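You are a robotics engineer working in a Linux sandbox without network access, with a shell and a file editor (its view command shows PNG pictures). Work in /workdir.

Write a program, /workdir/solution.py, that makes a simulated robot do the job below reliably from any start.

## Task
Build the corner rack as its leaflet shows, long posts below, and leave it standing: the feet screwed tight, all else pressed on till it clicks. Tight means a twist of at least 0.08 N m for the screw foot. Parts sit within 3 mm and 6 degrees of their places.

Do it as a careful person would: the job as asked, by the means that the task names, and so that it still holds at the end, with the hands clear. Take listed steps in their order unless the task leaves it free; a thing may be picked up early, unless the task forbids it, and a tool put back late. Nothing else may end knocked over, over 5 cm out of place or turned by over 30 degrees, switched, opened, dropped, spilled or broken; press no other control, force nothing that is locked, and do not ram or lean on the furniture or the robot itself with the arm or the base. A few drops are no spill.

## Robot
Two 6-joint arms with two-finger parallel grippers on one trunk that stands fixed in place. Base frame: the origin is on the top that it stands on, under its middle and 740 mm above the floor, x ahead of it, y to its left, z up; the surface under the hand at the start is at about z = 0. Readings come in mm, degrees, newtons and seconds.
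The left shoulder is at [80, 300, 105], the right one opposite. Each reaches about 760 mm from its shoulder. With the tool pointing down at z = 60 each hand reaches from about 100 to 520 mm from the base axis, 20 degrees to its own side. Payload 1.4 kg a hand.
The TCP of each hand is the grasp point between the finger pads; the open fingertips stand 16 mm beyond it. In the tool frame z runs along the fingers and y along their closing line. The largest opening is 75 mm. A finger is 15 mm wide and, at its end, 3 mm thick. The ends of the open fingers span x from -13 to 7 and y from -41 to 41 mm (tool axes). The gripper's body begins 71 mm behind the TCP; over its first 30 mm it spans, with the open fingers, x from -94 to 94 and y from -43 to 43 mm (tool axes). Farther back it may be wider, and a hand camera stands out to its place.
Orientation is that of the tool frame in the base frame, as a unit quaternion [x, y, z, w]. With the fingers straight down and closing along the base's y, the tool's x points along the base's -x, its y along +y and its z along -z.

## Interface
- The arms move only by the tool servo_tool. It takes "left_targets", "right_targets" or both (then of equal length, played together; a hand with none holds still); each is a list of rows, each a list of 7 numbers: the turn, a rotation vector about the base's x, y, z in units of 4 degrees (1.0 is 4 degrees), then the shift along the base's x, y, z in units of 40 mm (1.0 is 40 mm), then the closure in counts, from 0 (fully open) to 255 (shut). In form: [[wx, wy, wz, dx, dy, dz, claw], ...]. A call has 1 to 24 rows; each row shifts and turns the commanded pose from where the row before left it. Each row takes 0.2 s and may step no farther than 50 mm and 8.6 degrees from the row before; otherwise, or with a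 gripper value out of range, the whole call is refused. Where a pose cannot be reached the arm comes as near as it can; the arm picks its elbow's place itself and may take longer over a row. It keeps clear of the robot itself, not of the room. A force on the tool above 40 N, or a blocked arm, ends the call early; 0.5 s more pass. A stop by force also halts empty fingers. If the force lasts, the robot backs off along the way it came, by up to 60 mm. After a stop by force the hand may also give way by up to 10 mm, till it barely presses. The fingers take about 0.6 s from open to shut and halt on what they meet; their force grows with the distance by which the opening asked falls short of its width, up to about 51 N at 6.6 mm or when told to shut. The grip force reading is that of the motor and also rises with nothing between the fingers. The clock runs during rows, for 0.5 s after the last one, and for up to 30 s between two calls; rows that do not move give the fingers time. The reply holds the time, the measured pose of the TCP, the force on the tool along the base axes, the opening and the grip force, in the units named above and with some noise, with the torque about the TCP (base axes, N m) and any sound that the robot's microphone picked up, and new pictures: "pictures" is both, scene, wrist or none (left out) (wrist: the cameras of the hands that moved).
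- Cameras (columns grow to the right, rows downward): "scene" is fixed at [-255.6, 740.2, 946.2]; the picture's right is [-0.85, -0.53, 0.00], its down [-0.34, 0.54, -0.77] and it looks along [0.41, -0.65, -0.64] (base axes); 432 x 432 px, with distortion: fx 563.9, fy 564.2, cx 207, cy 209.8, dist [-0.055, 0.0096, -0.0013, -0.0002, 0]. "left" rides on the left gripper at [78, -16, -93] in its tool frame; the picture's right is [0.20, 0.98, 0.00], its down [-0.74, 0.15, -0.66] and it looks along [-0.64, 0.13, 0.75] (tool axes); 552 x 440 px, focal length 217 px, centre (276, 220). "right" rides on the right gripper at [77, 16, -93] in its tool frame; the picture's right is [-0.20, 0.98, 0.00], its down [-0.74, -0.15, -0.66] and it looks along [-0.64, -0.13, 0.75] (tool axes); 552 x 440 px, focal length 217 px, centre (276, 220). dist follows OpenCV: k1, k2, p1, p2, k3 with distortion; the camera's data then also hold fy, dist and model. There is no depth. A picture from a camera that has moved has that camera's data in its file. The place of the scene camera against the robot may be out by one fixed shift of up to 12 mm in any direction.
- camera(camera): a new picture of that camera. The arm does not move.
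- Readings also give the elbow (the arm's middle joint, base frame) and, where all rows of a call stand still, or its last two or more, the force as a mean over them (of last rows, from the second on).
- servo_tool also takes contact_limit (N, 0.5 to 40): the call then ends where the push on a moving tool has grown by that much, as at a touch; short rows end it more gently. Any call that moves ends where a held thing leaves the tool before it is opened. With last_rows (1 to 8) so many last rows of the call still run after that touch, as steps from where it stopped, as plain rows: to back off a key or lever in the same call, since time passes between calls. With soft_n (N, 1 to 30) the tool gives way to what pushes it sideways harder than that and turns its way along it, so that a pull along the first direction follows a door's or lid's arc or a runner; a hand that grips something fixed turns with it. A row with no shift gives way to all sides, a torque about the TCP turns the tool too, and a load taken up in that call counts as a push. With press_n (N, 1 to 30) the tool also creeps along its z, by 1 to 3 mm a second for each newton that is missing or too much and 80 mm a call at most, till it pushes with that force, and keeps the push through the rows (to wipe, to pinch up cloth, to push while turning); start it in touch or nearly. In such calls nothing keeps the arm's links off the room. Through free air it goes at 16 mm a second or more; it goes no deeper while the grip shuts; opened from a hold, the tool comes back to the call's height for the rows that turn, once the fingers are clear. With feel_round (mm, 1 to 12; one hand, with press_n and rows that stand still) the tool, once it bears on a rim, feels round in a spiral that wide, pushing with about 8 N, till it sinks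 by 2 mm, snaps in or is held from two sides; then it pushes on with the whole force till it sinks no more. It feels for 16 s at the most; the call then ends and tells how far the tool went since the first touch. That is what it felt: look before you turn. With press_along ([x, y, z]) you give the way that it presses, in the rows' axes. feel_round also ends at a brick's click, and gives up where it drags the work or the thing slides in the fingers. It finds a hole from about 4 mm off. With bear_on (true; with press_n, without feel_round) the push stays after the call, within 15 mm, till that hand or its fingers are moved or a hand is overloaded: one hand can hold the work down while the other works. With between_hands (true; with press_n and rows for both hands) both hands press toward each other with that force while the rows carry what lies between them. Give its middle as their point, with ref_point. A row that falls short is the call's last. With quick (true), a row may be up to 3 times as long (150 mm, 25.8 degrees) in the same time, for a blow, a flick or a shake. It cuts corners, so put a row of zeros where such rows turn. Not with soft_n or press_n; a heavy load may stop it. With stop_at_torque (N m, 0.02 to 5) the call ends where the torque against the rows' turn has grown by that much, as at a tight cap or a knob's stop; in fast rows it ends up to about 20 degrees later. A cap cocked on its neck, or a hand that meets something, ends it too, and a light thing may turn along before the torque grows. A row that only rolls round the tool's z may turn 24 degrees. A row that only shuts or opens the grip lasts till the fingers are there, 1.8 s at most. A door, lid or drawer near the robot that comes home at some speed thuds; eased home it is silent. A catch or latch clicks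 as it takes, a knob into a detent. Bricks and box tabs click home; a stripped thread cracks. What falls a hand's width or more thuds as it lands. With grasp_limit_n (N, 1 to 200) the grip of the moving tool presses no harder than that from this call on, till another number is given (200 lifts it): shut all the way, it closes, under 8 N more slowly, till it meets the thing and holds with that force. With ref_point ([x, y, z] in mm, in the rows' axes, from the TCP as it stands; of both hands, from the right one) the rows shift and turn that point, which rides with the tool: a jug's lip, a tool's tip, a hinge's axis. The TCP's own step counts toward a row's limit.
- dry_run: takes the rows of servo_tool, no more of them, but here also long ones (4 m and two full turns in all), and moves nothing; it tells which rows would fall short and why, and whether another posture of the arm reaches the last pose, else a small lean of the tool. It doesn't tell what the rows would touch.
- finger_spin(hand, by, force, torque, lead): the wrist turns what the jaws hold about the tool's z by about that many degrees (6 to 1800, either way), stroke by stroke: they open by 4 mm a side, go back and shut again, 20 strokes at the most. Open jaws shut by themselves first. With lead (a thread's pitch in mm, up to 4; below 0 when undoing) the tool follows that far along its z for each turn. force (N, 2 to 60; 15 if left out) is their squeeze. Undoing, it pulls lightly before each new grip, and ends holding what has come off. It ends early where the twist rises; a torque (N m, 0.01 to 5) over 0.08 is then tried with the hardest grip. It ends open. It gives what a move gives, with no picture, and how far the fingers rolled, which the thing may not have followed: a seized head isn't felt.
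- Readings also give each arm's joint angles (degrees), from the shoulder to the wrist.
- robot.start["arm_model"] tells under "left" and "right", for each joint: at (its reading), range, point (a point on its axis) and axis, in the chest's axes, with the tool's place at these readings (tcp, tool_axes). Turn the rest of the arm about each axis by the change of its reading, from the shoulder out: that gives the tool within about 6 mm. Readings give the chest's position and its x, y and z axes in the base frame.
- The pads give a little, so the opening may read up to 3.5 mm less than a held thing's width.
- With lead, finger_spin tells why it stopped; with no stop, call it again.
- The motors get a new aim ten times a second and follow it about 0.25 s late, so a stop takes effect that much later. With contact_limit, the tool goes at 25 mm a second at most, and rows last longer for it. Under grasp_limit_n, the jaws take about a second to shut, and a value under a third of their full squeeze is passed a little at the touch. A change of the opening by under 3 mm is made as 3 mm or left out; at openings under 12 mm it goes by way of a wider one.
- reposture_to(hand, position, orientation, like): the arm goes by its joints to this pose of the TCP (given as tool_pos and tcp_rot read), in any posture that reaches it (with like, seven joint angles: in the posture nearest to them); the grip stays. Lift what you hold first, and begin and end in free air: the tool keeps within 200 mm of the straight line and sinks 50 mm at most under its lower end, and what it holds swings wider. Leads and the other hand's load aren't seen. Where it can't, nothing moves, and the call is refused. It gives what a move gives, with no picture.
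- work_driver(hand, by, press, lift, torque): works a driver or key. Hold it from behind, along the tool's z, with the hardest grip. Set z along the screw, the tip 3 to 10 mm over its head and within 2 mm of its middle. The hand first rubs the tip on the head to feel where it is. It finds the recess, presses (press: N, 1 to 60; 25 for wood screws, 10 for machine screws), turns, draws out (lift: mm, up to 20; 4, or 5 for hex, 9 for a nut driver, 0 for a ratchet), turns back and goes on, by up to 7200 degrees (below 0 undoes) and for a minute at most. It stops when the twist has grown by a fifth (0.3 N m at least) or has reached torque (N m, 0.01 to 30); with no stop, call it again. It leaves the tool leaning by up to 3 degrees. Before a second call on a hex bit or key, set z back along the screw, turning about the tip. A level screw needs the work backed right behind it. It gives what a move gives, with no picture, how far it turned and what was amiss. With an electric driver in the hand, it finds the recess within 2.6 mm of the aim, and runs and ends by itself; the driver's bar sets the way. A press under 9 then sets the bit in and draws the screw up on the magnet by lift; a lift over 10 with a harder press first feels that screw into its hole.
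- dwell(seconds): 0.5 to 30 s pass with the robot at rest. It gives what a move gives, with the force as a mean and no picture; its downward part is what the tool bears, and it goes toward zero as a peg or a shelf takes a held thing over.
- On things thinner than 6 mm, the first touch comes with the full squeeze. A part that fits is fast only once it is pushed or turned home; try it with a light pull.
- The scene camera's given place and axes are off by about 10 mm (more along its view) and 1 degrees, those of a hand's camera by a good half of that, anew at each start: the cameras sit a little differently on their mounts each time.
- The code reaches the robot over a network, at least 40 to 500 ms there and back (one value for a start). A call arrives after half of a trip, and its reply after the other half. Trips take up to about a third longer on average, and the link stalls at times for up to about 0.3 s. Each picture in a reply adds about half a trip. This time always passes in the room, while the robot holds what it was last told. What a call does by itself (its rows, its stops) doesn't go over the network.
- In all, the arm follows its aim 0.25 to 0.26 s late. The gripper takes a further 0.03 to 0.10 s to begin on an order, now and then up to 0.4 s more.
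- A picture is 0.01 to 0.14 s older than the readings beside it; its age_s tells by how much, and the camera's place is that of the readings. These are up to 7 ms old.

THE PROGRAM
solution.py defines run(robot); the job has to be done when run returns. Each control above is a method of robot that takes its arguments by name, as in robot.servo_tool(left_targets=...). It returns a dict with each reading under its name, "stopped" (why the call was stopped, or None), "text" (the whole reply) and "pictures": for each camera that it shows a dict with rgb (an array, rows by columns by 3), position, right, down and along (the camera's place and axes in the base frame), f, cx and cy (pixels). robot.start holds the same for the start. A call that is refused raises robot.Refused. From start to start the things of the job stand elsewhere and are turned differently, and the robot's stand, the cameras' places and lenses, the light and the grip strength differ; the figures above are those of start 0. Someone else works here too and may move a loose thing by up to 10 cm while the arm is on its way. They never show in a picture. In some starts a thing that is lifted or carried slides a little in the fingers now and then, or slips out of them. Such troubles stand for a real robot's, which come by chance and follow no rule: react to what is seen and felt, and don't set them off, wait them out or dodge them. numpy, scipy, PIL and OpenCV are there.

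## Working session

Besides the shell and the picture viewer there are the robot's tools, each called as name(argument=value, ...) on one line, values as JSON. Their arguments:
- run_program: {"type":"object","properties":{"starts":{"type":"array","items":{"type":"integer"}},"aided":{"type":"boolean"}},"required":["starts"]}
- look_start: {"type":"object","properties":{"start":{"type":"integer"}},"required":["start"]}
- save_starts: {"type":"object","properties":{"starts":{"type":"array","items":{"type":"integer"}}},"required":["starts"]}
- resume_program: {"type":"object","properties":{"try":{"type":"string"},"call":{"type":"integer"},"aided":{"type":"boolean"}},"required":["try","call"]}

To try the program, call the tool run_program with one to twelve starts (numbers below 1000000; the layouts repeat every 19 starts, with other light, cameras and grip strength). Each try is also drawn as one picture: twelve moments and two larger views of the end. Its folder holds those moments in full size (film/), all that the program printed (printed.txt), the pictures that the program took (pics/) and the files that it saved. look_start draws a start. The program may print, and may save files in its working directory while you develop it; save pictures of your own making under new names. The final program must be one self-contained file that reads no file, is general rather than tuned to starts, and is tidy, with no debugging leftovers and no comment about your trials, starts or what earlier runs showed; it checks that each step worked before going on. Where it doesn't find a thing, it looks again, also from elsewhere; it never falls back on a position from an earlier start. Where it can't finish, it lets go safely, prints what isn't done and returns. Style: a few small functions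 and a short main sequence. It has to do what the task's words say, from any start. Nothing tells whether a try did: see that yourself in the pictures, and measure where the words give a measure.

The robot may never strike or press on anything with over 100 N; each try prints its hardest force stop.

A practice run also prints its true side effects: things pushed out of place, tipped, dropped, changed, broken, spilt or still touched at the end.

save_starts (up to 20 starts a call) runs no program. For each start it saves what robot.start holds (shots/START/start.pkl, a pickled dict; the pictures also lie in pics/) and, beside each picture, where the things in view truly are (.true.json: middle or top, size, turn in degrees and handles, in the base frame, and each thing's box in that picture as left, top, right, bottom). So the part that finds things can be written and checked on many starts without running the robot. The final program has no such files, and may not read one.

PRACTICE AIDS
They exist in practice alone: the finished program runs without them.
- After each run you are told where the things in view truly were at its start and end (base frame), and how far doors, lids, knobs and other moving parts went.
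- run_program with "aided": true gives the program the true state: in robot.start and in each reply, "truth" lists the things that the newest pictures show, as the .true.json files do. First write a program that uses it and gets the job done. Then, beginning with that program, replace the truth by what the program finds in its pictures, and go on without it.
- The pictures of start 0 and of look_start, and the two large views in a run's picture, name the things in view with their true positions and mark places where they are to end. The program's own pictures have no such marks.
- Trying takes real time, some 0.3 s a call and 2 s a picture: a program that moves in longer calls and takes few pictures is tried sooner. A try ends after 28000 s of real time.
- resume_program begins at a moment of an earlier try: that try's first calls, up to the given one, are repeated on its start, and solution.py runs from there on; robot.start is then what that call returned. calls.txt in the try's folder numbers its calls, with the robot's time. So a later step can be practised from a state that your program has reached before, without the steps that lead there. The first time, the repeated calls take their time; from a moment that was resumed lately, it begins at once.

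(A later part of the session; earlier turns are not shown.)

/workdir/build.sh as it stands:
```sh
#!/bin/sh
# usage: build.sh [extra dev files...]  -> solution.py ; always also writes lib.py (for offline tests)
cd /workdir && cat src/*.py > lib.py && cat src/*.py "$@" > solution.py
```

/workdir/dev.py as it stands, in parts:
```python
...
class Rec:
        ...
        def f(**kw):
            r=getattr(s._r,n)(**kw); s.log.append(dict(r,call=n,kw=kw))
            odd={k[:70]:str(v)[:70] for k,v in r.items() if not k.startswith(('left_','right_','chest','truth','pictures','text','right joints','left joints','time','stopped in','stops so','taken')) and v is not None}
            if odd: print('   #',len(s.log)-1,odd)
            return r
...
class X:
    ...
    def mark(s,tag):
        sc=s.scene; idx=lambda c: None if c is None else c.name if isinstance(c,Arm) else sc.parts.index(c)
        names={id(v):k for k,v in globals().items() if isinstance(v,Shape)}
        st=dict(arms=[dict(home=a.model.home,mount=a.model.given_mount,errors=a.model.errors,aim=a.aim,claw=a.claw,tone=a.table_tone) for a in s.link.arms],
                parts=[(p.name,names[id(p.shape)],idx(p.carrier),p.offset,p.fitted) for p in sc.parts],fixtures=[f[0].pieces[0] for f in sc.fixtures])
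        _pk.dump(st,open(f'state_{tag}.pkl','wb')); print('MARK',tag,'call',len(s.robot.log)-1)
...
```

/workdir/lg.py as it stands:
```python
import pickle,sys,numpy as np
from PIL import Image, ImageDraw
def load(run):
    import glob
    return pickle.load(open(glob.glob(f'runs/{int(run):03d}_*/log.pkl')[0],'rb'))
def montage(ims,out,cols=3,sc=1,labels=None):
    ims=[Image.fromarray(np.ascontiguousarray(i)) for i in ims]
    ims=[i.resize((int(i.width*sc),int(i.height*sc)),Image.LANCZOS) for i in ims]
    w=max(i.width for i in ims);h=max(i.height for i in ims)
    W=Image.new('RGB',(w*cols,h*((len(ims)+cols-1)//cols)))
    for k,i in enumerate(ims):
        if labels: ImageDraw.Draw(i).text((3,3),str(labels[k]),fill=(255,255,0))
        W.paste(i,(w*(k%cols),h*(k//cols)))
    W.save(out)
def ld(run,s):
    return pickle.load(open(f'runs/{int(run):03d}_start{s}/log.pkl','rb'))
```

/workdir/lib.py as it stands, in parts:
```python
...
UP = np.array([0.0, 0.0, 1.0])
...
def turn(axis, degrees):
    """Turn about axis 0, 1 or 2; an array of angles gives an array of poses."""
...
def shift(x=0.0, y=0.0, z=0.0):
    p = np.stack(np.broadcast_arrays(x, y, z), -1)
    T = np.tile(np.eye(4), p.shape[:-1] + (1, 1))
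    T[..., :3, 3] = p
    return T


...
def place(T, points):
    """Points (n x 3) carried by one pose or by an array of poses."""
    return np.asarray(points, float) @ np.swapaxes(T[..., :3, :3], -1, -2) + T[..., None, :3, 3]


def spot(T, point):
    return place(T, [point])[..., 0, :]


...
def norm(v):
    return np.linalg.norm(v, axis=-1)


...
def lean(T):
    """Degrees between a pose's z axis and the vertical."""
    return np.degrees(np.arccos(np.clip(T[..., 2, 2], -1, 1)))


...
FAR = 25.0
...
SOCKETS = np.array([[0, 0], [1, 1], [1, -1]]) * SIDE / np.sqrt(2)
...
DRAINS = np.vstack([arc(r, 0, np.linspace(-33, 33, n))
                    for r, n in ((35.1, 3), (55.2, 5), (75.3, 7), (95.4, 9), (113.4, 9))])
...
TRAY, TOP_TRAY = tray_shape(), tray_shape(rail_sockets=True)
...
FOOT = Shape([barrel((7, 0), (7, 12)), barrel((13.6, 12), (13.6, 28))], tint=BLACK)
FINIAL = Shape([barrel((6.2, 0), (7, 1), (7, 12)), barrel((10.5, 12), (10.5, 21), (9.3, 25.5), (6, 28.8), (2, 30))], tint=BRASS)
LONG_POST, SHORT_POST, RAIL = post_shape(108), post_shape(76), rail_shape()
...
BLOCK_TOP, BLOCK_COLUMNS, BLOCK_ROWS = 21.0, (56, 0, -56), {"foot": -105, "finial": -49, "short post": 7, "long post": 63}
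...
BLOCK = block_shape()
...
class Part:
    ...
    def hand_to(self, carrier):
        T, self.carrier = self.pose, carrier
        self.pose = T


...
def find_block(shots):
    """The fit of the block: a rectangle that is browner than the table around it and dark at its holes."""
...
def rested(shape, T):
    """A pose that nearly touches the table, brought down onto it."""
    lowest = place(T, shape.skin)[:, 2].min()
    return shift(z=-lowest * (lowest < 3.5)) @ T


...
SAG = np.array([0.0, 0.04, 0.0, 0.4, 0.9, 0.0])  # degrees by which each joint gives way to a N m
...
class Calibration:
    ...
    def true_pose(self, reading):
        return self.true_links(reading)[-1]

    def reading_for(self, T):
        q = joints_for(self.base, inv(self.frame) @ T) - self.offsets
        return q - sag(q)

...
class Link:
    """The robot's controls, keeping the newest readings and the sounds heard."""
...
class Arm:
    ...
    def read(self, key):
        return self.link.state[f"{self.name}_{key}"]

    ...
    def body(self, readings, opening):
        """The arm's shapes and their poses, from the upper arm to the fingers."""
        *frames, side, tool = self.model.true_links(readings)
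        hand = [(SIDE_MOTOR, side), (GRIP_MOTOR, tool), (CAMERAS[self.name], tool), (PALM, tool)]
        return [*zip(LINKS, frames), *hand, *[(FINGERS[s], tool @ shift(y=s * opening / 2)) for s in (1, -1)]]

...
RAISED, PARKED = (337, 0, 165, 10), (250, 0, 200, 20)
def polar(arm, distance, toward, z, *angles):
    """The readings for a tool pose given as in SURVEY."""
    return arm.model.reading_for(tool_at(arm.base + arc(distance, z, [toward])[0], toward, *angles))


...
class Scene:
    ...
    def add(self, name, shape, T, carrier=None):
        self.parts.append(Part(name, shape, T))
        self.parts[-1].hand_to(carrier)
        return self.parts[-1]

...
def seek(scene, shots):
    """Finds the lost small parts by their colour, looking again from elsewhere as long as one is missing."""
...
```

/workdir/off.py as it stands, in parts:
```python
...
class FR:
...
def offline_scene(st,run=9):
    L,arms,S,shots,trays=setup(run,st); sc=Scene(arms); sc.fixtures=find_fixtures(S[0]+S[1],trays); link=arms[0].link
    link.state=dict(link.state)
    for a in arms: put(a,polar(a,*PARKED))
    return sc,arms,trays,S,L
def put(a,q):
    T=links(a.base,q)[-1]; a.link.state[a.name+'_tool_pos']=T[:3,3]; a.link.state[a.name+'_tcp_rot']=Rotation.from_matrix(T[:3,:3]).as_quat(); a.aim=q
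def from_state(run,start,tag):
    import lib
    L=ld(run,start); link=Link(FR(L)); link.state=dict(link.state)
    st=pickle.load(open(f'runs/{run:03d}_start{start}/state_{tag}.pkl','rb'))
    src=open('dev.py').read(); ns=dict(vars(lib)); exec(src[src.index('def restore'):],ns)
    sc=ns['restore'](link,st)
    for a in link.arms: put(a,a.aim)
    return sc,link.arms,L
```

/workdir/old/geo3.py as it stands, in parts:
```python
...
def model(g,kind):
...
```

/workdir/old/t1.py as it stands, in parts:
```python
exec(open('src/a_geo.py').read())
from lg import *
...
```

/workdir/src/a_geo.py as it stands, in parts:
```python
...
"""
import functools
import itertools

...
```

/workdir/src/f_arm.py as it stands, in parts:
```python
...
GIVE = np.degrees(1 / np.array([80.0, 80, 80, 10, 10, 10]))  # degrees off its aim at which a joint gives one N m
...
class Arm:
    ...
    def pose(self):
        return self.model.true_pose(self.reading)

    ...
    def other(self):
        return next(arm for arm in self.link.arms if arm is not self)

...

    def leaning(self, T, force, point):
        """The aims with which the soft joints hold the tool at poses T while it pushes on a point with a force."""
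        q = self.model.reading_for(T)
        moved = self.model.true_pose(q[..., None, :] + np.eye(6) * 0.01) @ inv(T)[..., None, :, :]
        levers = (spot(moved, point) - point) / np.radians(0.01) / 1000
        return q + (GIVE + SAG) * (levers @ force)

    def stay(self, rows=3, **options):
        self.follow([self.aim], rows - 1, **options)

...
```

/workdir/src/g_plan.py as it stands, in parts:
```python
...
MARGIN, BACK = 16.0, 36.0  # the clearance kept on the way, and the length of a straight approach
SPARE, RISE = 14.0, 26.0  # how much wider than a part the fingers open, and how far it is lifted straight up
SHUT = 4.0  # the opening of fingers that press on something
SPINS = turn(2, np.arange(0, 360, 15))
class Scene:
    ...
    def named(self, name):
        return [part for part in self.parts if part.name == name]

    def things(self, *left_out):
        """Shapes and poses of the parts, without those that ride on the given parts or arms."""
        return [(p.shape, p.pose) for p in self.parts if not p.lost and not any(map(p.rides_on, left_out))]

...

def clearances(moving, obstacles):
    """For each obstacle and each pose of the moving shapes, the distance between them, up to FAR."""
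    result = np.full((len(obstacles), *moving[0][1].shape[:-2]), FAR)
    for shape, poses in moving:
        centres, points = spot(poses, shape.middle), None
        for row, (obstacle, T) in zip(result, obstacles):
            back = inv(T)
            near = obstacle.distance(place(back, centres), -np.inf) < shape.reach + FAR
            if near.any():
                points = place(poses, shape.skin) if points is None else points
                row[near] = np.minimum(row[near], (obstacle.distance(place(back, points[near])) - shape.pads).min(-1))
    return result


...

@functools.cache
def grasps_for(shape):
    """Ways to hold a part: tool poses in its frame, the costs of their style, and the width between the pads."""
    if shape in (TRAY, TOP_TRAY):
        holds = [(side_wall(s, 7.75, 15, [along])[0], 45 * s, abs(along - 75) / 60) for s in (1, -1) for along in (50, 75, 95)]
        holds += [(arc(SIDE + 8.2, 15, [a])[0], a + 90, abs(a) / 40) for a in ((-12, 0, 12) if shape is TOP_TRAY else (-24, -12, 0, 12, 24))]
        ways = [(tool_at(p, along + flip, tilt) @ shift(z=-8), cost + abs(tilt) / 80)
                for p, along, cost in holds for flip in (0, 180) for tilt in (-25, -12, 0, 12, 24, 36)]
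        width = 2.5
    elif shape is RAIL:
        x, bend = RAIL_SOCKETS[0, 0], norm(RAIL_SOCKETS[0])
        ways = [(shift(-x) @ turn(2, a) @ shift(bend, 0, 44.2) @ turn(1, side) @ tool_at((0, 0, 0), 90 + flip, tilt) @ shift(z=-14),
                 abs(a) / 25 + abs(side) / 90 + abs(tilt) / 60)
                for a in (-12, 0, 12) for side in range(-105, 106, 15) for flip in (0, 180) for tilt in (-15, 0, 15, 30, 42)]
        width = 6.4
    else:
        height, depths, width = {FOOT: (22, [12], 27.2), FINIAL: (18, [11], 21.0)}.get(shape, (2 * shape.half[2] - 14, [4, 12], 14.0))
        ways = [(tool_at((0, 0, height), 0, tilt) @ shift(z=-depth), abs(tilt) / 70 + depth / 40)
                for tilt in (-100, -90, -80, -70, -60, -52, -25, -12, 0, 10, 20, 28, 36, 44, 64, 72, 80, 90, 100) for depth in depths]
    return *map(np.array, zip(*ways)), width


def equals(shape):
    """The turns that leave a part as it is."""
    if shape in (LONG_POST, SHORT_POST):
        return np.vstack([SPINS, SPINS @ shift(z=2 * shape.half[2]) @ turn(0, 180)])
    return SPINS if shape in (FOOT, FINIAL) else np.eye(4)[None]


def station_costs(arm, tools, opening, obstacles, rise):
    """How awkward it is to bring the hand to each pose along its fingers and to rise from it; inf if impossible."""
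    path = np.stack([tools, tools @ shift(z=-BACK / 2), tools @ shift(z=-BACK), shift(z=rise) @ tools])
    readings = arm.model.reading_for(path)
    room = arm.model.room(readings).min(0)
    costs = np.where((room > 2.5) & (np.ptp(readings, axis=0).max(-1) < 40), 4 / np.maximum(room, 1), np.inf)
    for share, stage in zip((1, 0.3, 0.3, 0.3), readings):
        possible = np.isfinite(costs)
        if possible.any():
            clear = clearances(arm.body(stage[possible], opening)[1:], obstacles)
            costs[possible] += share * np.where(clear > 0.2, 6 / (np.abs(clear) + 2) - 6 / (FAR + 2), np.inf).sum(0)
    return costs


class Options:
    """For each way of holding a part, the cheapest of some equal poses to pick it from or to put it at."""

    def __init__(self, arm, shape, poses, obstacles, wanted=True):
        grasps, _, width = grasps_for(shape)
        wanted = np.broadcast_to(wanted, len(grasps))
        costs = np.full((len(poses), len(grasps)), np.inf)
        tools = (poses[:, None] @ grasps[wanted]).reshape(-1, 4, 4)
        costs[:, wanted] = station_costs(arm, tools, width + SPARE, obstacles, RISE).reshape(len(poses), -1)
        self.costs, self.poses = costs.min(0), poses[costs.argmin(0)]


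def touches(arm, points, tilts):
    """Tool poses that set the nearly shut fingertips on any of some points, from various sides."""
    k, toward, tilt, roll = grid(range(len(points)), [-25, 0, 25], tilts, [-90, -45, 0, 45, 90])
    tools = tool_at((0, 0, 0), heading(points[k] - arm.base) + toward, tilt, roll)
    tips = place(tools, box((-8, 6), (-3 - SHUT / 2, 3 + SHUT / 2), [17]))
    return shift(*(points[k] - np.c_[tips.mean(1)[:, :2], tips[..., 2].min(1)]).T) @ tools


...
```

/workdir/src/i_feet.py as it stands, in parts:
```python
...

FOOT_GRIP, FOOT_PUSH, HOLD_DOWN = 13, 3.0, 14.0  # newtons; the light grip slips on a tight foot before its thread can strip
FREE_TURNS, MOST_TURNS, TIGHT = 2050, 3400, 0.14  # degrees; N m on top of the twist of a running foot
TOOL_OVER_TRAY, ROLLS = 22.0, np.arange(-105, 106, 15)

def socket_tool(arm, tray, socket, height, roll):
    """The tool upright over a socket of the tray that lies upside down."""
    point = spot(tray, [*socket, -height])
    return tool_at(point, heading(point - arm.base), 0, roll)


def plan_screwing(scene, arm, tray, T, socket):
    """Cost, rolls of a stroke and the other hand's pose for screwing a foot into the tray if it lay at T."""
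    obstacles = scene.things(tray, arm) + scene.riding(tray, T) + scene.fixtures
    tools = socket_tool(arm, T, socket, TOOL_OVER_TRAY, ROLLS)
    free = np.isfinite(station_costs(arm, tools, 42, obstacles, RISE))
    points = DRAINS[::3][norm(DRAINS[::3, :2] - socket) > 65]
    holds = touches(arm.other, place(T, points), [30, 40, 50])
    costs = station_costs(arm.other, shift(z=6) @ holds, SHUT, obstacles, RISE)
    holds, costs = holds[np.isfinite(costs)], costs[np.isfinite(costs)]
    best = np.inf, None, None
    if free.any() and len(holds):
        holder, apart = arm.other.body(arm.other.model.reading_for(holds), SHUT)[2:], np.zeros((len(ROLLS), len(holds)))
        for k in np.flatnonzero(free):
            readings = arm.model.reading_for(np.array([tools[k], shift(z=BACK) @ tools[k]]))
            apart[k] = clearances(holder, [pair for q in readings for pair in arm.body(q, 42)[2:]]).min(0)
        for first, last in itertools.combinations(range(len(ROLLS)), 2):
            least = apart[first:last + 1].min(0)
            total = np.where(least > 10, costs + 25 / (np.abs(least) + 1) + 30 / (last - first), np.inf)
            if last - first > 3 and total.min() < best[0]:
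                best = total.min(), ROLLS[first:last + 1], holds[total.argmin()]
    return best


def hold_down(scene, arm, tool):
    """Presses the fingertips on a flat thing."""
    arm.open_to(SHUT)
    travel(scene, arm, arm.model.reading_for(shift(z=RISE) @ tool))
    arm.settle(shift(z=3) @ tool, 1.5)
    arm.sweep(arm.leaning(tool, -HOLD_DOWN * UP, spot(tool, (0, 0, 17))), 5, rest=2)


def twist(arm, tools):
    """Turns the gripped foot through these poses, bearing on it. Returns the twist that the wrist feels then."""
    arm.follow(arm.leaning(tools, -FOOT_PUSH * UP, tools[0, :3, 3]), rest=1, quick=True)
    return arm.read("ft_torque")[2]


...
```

```bash
cd /workdir
cat >> off.py <<'EOF'
def stock(start):
    import lib
    link=Link(FR([pickle.load(open(f'shots/{start}/start.pkl','rb'))])); link.state=dict(link.state)
    st=pickle.load(open(f'cache/stock_{start}.pkl','rb'))
    src=open('dev.py').read(); ns=dict(vars(lib)); exec(src[src.index('def restore'):],ns)
    sc=ns['restore'](link,st)
    for a in link.arms: put(a,polar(a,*PARKED))
    return sc,*link.arms
def stocked(): return sorted(int(f[6:-4]) for f in os.listdir('cache') if f.startswith('stock_'))
EOF
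cat > t.py <<'EOF'
from off import *
import lib,sys,shutil
src=open('dev.py').read(); ns=dict(vars(lib)); exec(src,ns)
for st in map(int,sys.argv[1:]):
    sc,arms,trays,S,L=offline_scene(st)
    for name,T in trays.items(): sc.add(f"{name} tray", TOP_TRAY if name=="white" else TRAY,T)
    block=sc.add('block',BLOCK,find_block(S[1]).pose)
    for name, shape, z in (("foot", FOOT, 9), ("short post", SHORT_POST, 5), ("long post", LONG_POST, 5)):
        for y in BLOCK_COLUMNS: sc.add(name, shape, block.pose @ shift(BLOCK_ROWS[name], y, z), block)
    for name, shape in [("guard rail", RAIL)] + [("finial", FINIAL)] * 3: sc.add(name, shape, block.pose).lost = True
    seek(sc,S[0]+S[1])
    x=ns['X'].__new__(ns['X']); x.scene=sc; x.link=arms[0].link; x.robot=type('r',(),{'log':[0]}); x.mark(f'o{st}'); shutil.move(f'state_o{st}.pkl',f'cache/stock_{st}.pkl')
EOF
(python3 t.py 2 4 6 8 11 > /tmp/a.txt 2>&1 &) ; python3 t.py 12 14 16 17 2>&1 | tail -3; sleep 20; tail -3 /tmp/a.txt; for s in 0 1 3; do cp runs/022_start$s/state_stock.pkl cache/stock_$s.pkl; done; ls cache | grep stock; ls shots
```

```text
MARK o14 call 0
MARK o16 call 0
MARK o17 call 0
stock_0.pkl
stock_1.pkl
stock_12.pkl
stock_14.pkl
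stock_16.pkl
stock_17.pkl
stock_2.pkl
stock_3.pkl
stock_4.pkl
stock_6.pkl
stock_8.pkl
0
1
10
11
12
13
14
15
16
17
18
2
3
4
5
6
7
8
9
```

```bash
cd /workdir && python3 - <<'EOF'
def sub(path,old,new,cnt=1):
    s=open(path).read(); assert s.count(old)>=1,(path,old[:50]); open(path,'w').write(s.replace(old,new,cnt))
s=open('src/f_arm.py').read()
a=s.index('    def leaning('); b=s.index('    def stay(')
s=s[:a]+'''    def strain(self, T, force, point=(0, 0, 0)):
        """How far beyond their readings the soft joints must aim for a point of the tool at poses T to push with a force."""
        moved = spot(self.model.true_pose(self.model.reading_for(T)[..., None, :] + np.eye(6) * 0.01), point)
        return (GIVE + SAG) * ((moved - moved.mean(-2, keepdims=True) * 0 - spot(self.model.true_pose(self.model.reading_for(T)), point)[..., None, :]) @ force) / np.radians(10)

    def leaning(self, T, force, point=(0, 0, 0)):
        return self.model.reading_for(T) + self.strain(T, force, point)

'''+s[b:]
s=s.replace('''        moved = spot(self.model.true_pose(self.model.reading_for(T)[..., None, :] + np.eye(6) * 0.01), point)
        return (GIVE + SAG) * ((moved - moved.mean(-2, keepdims=True) * 0 - spot(self.model.true_pose(self.model.reading_for(T)), point)[..., None, :]) @ force) / np.radians(10)
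''','''        readings = self.model.reading_for(T)[..., None, :] + np.eye(7, 6, -1) * 0.01
        work = spot(self.model.true_pose(readings), point) @ force / 1000
        return (GIVE + SAG) * (work[..., 1:] - work[..., :1]) / np.radians(0.01)
''')
open('src/f_arm.py','w').write(s)
sub('src/i_feet.py','''    points = DRAINS[::3][norm(DRAINS[::3, :2] - socket) > 65]
    holds = touches(arm.other, place(T, points), [30, 40, 50])
    costs = station_costs(arm.other, shift(z=6) @ holds, SHUT, obstacles, RISE)
''','''    points = HOLD_POINTS[norm(HOLD_POINTS[:, :2] - socket) > 60]
    holds = touches(arm.other, place(T, points), [20, 30, 40, 48])
    costs = station_costs(arm.other, shift(z=6) @ holds, SHUT, obstacles, RISE)
    costs += np.abs(arm.other.strain(holds, HOLD_DOWN * UP, TIP)).max(-1) / 10
''')
sub('src/i_feet.py','''TOOL_OVER_TRAY,''','''HOLD_POINTS = np.array([[30, 0, 0], [55, 0, 0], [55, 30, 0], [55, -30, 0], [78, 0, 0], [78, 28, 0], [78, -28, 0], [78, 55, 0], [78, -55, 0]])
TOOL_OVER_TRAY,''')
sub('src/i_feet.py','13, 3.0, 14.0','13, 3.0, 10.0')
sub('src/i_feet.py','= 2050, 3400','= 2000, 3400')
sub('src/i_feet.py','arm.leaning(tool, -HOLD_DOWN * UP, spot(tool, (0, 0, 17))), 5','arm.leaning(tool, -HOLD_DOWN * UP, TIP), 8')
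sub('src/i_feet.py','arm.leaning(tools, -FOOT_PUSH * UP, tools[0, :3, 3])','arm.leaning(tools, -FOOT_PUSH * UP)')
sub('src/g_plan.py','''SHUT = 4.0  # the opening of fingers that press on something''','''SHUT, TIP = 4.0, (-1, 0, 17)  # the opening of fingers that press on something, and where they press''')
EOF
./build.sh; cat > t.py <<'EOF'
from off import *
for st in stocked():
    sc,L,R=stock(st); tray,=sc.named('grey tray'); o=f'{st}'
    for socket,foot in zip(sorted(SOCKETS,key=lambda c:norm(spot(tray.pose,[*c,0])-R.base)),sc.named('foot')):
        p=spot(tray.pose,[*socket,0]); t0=time.time()
        c,rolls,hold=plan_screwing(sc,R,tray,tray.pose,socket)
        o+=f' | {p[:2].round()} r{norm(p-R.base):.0f} '+(f'c{c:.1f} {rolls[[0,-1]]} t{180-lean(hold):.0f} s{np.abs(L.strain(hold,HOLD_DOWN*UP,TIP)).max():.0f}' if rolls is not None else 'NONE '+''.join('.x'[int(f)] for f in np.isfinite(station_costs(R,socket_tool(R,tray.pose,socket,22,ROLLS),42,sc.things(R)+sc.fixtures,RISE))))
        foot.hand_to(tray); foot.pose=tray.pose@shift(*socket,12)@turn(0,180); foot.fitted=True
    print(o,flush=True)
EOF
python3 t.py
```

```text
0 | [ 351. -211.] r306 c4.4 [-105  105] t40 s7 | [ 467. -156.] r433 c11.3 [-105  -45] t48 s8 | [412. -40.] r439 NONE xxxx.......xxxx
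1 | [ 297. -271.] r241 c4.3 [-105  105] t40 s7 | [277. -91.] r303 NONE xxxxxxxxxxxxxxx | [ 377. -171.] r344 c8.3 [-90  15] t48 s8
2 | [ 331. -153.] r310 c4.3 [-105  105] t40 s6 | [345.  28.] r435 NONE xxx.........xxx | [429. -70.] r436 NONE xxx.........xxx
3 | [ 273. -282.] r216 c4.3 [-105  105] t30 s5 | [ 269. -100.] r291 NONE xxxxxxxxxxxxxxx | [ 361. -189.] r323 c8.2 [-75 105] t48 s8
4 | [ 326. -186.] r291 c4.3 [-105  105] t40 s6 | [322.  -4.] r396 c10.6 [15 75] t30 s5 | [415. -93.] r412 c6.1 [-75 105] t48 s7
6 | [ 305. -174.] r277 c4.3 [-105  105] t40 s6 | [293.   7.] r387 NONE xxxxxxxxxxxxxxx | [390. -77.] r399 c6.2 [-75 105] t48 s7
8 | [ 360. -159.] r333 c5.2 [-105   45] t40 s7 | [464. -83.] r460 NONE ............... | [388.  21.] r460 NONE ...............
11 | [ 358. -161.] r330 c4.2 [-105  105] t30 s5 | [343.  20.] r428 NONE xxxx.......xxxx | [441. -63.] r450 NONE xx...........xx
12 | [ 347. -152.] r324 c5.5 [-105   30] t40 s6 | [345.  30.] r437 NONE xxxxx.....xxxxx | [437. -60.] r448 NONE xxxx.......xxxx
14 | [ 309. -250.] r256 c4.5 [-105   90] t40 s7 | [315. -69.] r345 NONE xxxxxxxxxxxxxxx | [ 403. -162.] r370 c6.2 [-75 105] t48 s8
16 | [ 357. -178.] r322 c5.9 [-105   15] t40 s6 | [359.   4.] r428 NONE xxxxx.....xxxxx | [449. -88.] r444 NONE xxx.........xxx
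17 | [ 352. -274.] r295 c6.5 [-105    0] t40 s7 | [342. -92.] r351 NONE xxxxxxxxxxxxxxx | [ 438. -178.] r398 c6.0 [-90 105] t48 s8
```

```bash
cd /workdir && python3 - <<'EOF'
def sub(path,old,new,cnt=1):
    s=open(path).read(); assert s.count(old)>=1,(path,old[:50]); open(path,'w').write(s.replace(old,new,cnt))
sub('src/a_geo.py','import functools\n','import collections\nimport functools\n')
sub('src/g_plan.py','''@functools.cache
def grasps_for(shape):
    """Ways to hold a part: tool poses in its frame, the costs of their style, and the width between the pads."""
''','''# Ways to hold a part: tool poses in its frame, the costs of their style, and the width between the pads.
Grips = collections.namedtuple("Grips", "tools styles width")


@functools.cache
def grips_for(shape):
''')
sub('src/g_plan.py','return *map(np.array, zip(*ways)), width','return Grips(*map(np.array, zip(*ways)), width)')
s=open('src/g_plan.py').read()
a=s.index('class Options:'); b=s.index('def touches(')
s=s[:a]+'''def grip_costs(arm, grips, poses, obstacles, wanted=True):
    """The costs of gripping or letting go a part at each of some poses (rows) in each wanted way (columns)."""
    wanted = np.broadcast_to(wanted, len(grips.tools))
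    costs, tools = np.full((len(poses), len(wanted)), np.inf), poses[:, None] @ grips.tools[wanted]
    costs[:, wanted] = station_costs(arm, tools.reshape(-1, 4, 4), grips.width + SPARE, obstacles).reshape(tools.shape[:2])
    return costs


'''+s[b:]
a=s.index('def station_costs('); b=s.index('def grip_costs(')
s=s[:a]+'''def station_costs(arm, tools, opening, obstacles):
    """How awkward it is to bring the hand to each pose along its fingers and to rise from it; inf if impossible."""
    costs, first = np.zeros(len(tools)), None
    for share, before, after in ((1, 0, 0), (0.3, 0, BACK / 2), (0.3, 0, BACK), (0.3, RISE, 0)):
        possible = np.flatnonzero(np.isfinite(costs))
        readings = arm.model.reading_for(shift(z=before) @ tools[possible] @ shift(z=-after))
        first = readings if first is None else first
        room = np.where(np.abs(readings - first[possible]).max(-1) < 40, arm.model.room(readings), 0)
        costs[possible] += np.where(room > 2.5, 2 * share / np.maximum(room, 1), np.inf)
        if (room > 2.5).any():
            clear = clearances(arm.body(readings[room > 2.5], opening)[1:], obstacles)
            costs[possible[room > 2.5]] += share * np.where(clear > 0.2, 6 / (np.abs(clear) + 2) - 6 / (FAR + 2), np.inf).sum(0)
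    return costs


'''+s[b:]
open('src/g_plan.py','w').write(s)
s=open('src/i_feet.py').read().replace(', obstacles, RISE)',', obstacles)'); open('src/i_feet.py','w').write(s)
EOF
./build.sh; cat > t.py <<'EOF'
from off import *
import sys
sc,L,R=stock(1)
def rack(K,n):
    o=[(TRAY,K)]+[(LONG_POST,K@shift(*s,18)) for s in SOCKETS]+[(TRAY,K@shift(z=114))]+[(SHORT_POST,K@shift(*s,132)) for s in SOCKETS]+[(TOP_TRAY,K@shift(z=196))]+[(FINIAL,K@shift(*s,214)) for s in SOCKETS]
    return o[:n]
fx=sc.fixtures; table=[fx[4]]
def klass(shape,rest):
    P=np.array([rested(shape,shift(330,-250,-50)@turn(2,y)@rest) for y in range(0,360,20)])
    P=(P[:,None]@equals(shape)).reshape(-1,4,4)
    return grip_costs(R,grips_for(shape),P,table).min(0)+grips_for(shape).styles
cf=klass(FINIAL,turn(1,90)); print('finial',cf)
cr=klass(RAIL,turn(1,72)); print('rail lying',np.isfinite(cr).sum(),cr.min())
G=grips_for(RAIL); cs=np.where(G.tools[:,2,2]<-.7,G.styles,np.inf)
t0=time.time()
yaws=range(0,360,30)
print('            ',' '.join('%-16d'%y for y in yaws))
for x in (270,320,370,420):
  for y in (-110,-60,-10,40):
    o=f'{x} {y:4d} '
    for yaw in yaws:
        K=shift(x,y,16)@turn(2,yaw)@shift(-61)
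        f=[(grip_costs(R,grips_for(FINIAL),K@shift(*s,214)@SPINS,fx+rack(K,9),np.isfinite(cf)).min(0)+cf).min() for s in SOCKETS]
        r=grip_costs(R,G,(K@shift(113.6,0,214))[None],fx+rack(K,12),np.isfinite(cr)|np.isfinite(cs))[0]
        w=(grip_costs(L,grips_for(TOP_TRAY),(K@shift(z=196))[None],fx+rack(K,8))[0]+grips_for(TOP_TRAY).styles).min()
        d=lambda v:'-' if v==np.inf else str(min(9,int(v/1.5)))
        o+=''.join(map(d,f))+' '+d((r+cr).min())+d((r+cs).min())+' '+d(w)+' | '
    print(o,flush=True)
print(time.time()-t0)
EOF
python3 t.py
```

```text
finial [2.8 2.4 2.4 2.4 2.4 2.4 inf inf inf inf inf inf inf inf 2.8 2.6 2.5 2.4 2.7]
rail lying 14 2.9138148967632627
             0                30               60               90               120              150              180              210              240              270              300              330             
270 -110 222 20 - | 222 20 0 | 222 20 0 | 222 20 0 | 223 -0 - | 232 -0 0 | 222 -0 0 | -22 -0 0 | 222 -0 0 | 222 -0 0 | 223 -0 0 | 222 -0 0 | 
270  -60 222 20 0 | 222 20 0 | 222 20 0 | 222 20 0 | 222 -0 - | 222 -0 0 | 222 -0 0 | -22 -0 0 | 222 -0 0 | 222 -0 0 | 222 -0 0 | 222 -0 0 | 
270  -10 222 20 0 | 222 20 0 | 222 20 0 | 222 20 0 | 222 20 - | 222 -0 0 | 222 -0 0 | 222 -0 0 | 222 -0 0 | 222 -0 0 | 222 -0 0 | 222 -0 0 | 
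270   40 222 20 0 | 222 20 0 | 222 20 0 | 222 20 0 | 222 20 0 | 223 -0 0 | 222 -0 0 | 222 -0 0 | 222 -0 0 | 222 -0 0 | 222 -0 0 | 222 -0 0 | 
320 -110 222 20 - | 222 20 0 | 222 20 0 | 222 20 0 | 222 -0 - | 222 -0 0 | 222 -0 0 | -22 -0 0 | 222 -0 - | 222 -0 0 | 222 -0 - | 222 -0 0 | 
320  -60 222 20 0 | 222 20 0 | 222 20 0 | 222 20 0 | 222 -0 - | 222 -0 0 | 222 -0 0 | -22 -0 0 | 222 -0 0 | 222 -0 0 | 222 -0 0 | 222 -0 0 | 
320  -10 222 20 0 | 222 20 0 | 222 20 0 | 222 20 0 | 222 -0 0 | 222 -0 0 | 222 -0 0 | 222 -0 0 | 222 -0 0 | 222 -0 0 | 222 -0 0 | 222 -0 0 | 
320   40 222 20 0 | 222 20 0 | 222 20 0 | 222 20 0 | 222 20 0 | 222 -0 0 | 222 -0 0 | 222 -0 0 | 222 -0 0 | 222 -0 0 | 222 -0 0 | 222 -0 0 | 
370 -110 222 20 - | 222 20 - | 222 20 0 | 222 20 0 | 222 -0 - | 222 -0 - | 222 -0 0 | -22 -0 0 | 222 -0 - | 222 -0 - | 222 -0 - | 222 20 - | 
370  -60 222 20 - | 222 20 0 | 222 20 0 | 222 20 0 | 222 -0 - | 222 -0 - | 222 -0 0 | -22 -0 0 | 222 -0 0 | 222 -0 0 | 222 -0 0 | 222 -0 0 | 
370  -10 222 20 0 | 222 20 0 | 222 20 0 | 222 20 0 | 222 -0 0 | 222 -0 0 | 222 -0 0 | 322 -0 0 | 222 -0 0 | 222 -0 0 | 222 -0 0 | 222 -0 0 | 
370   40 222 2- 0 | 222 20 0 | 222 20 0 | 222 2- 0 | 223 -0 0 | 222 -0 0 | 222 -0 0 | 222 -0 0 | 222 -0 0 | 222 -0 0 | 222 -0 0 | 222 -0 0 | 
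420 -110 222 20 - | 222 20 - | 222 20 - | 222 20 - | 222 -0 - | 222 -0 - | 222 -0 - | 222 -0 - | 222 -0 - | 222 -0 - | 222 -0 - | 222 20 - | 
420  -60 222 20 - | 222 20 - | 222 20 0 | 222 20 0 | 222 -0 - | 222 -0 - | 222 -0 0 | -22 -0 0 | 222 -0 - | 222 -0 - | 222 -0 - | 222 20 - | 
420  -10 222 20 0 | 222 20 0 | 222 20 0 | 222 2- 0 | 223 -0 - | 222 -0 - | 222 -0 0 | -22 -0 0 | 222 -0 0 | 222 -0 - | 222 -0 0 | 222 -1 0 | 
420   40 222 2- 0 | 222 20 0 | 222 20 0 | 222 2- 0 | 223 -- 0 | 222 -1 - | 222 -0 0 | -22 -0 0 | 222 -0 0 | 222 -0 0 | 222 -1 0 | 222 -- 0 | 
45.28108239173889
```

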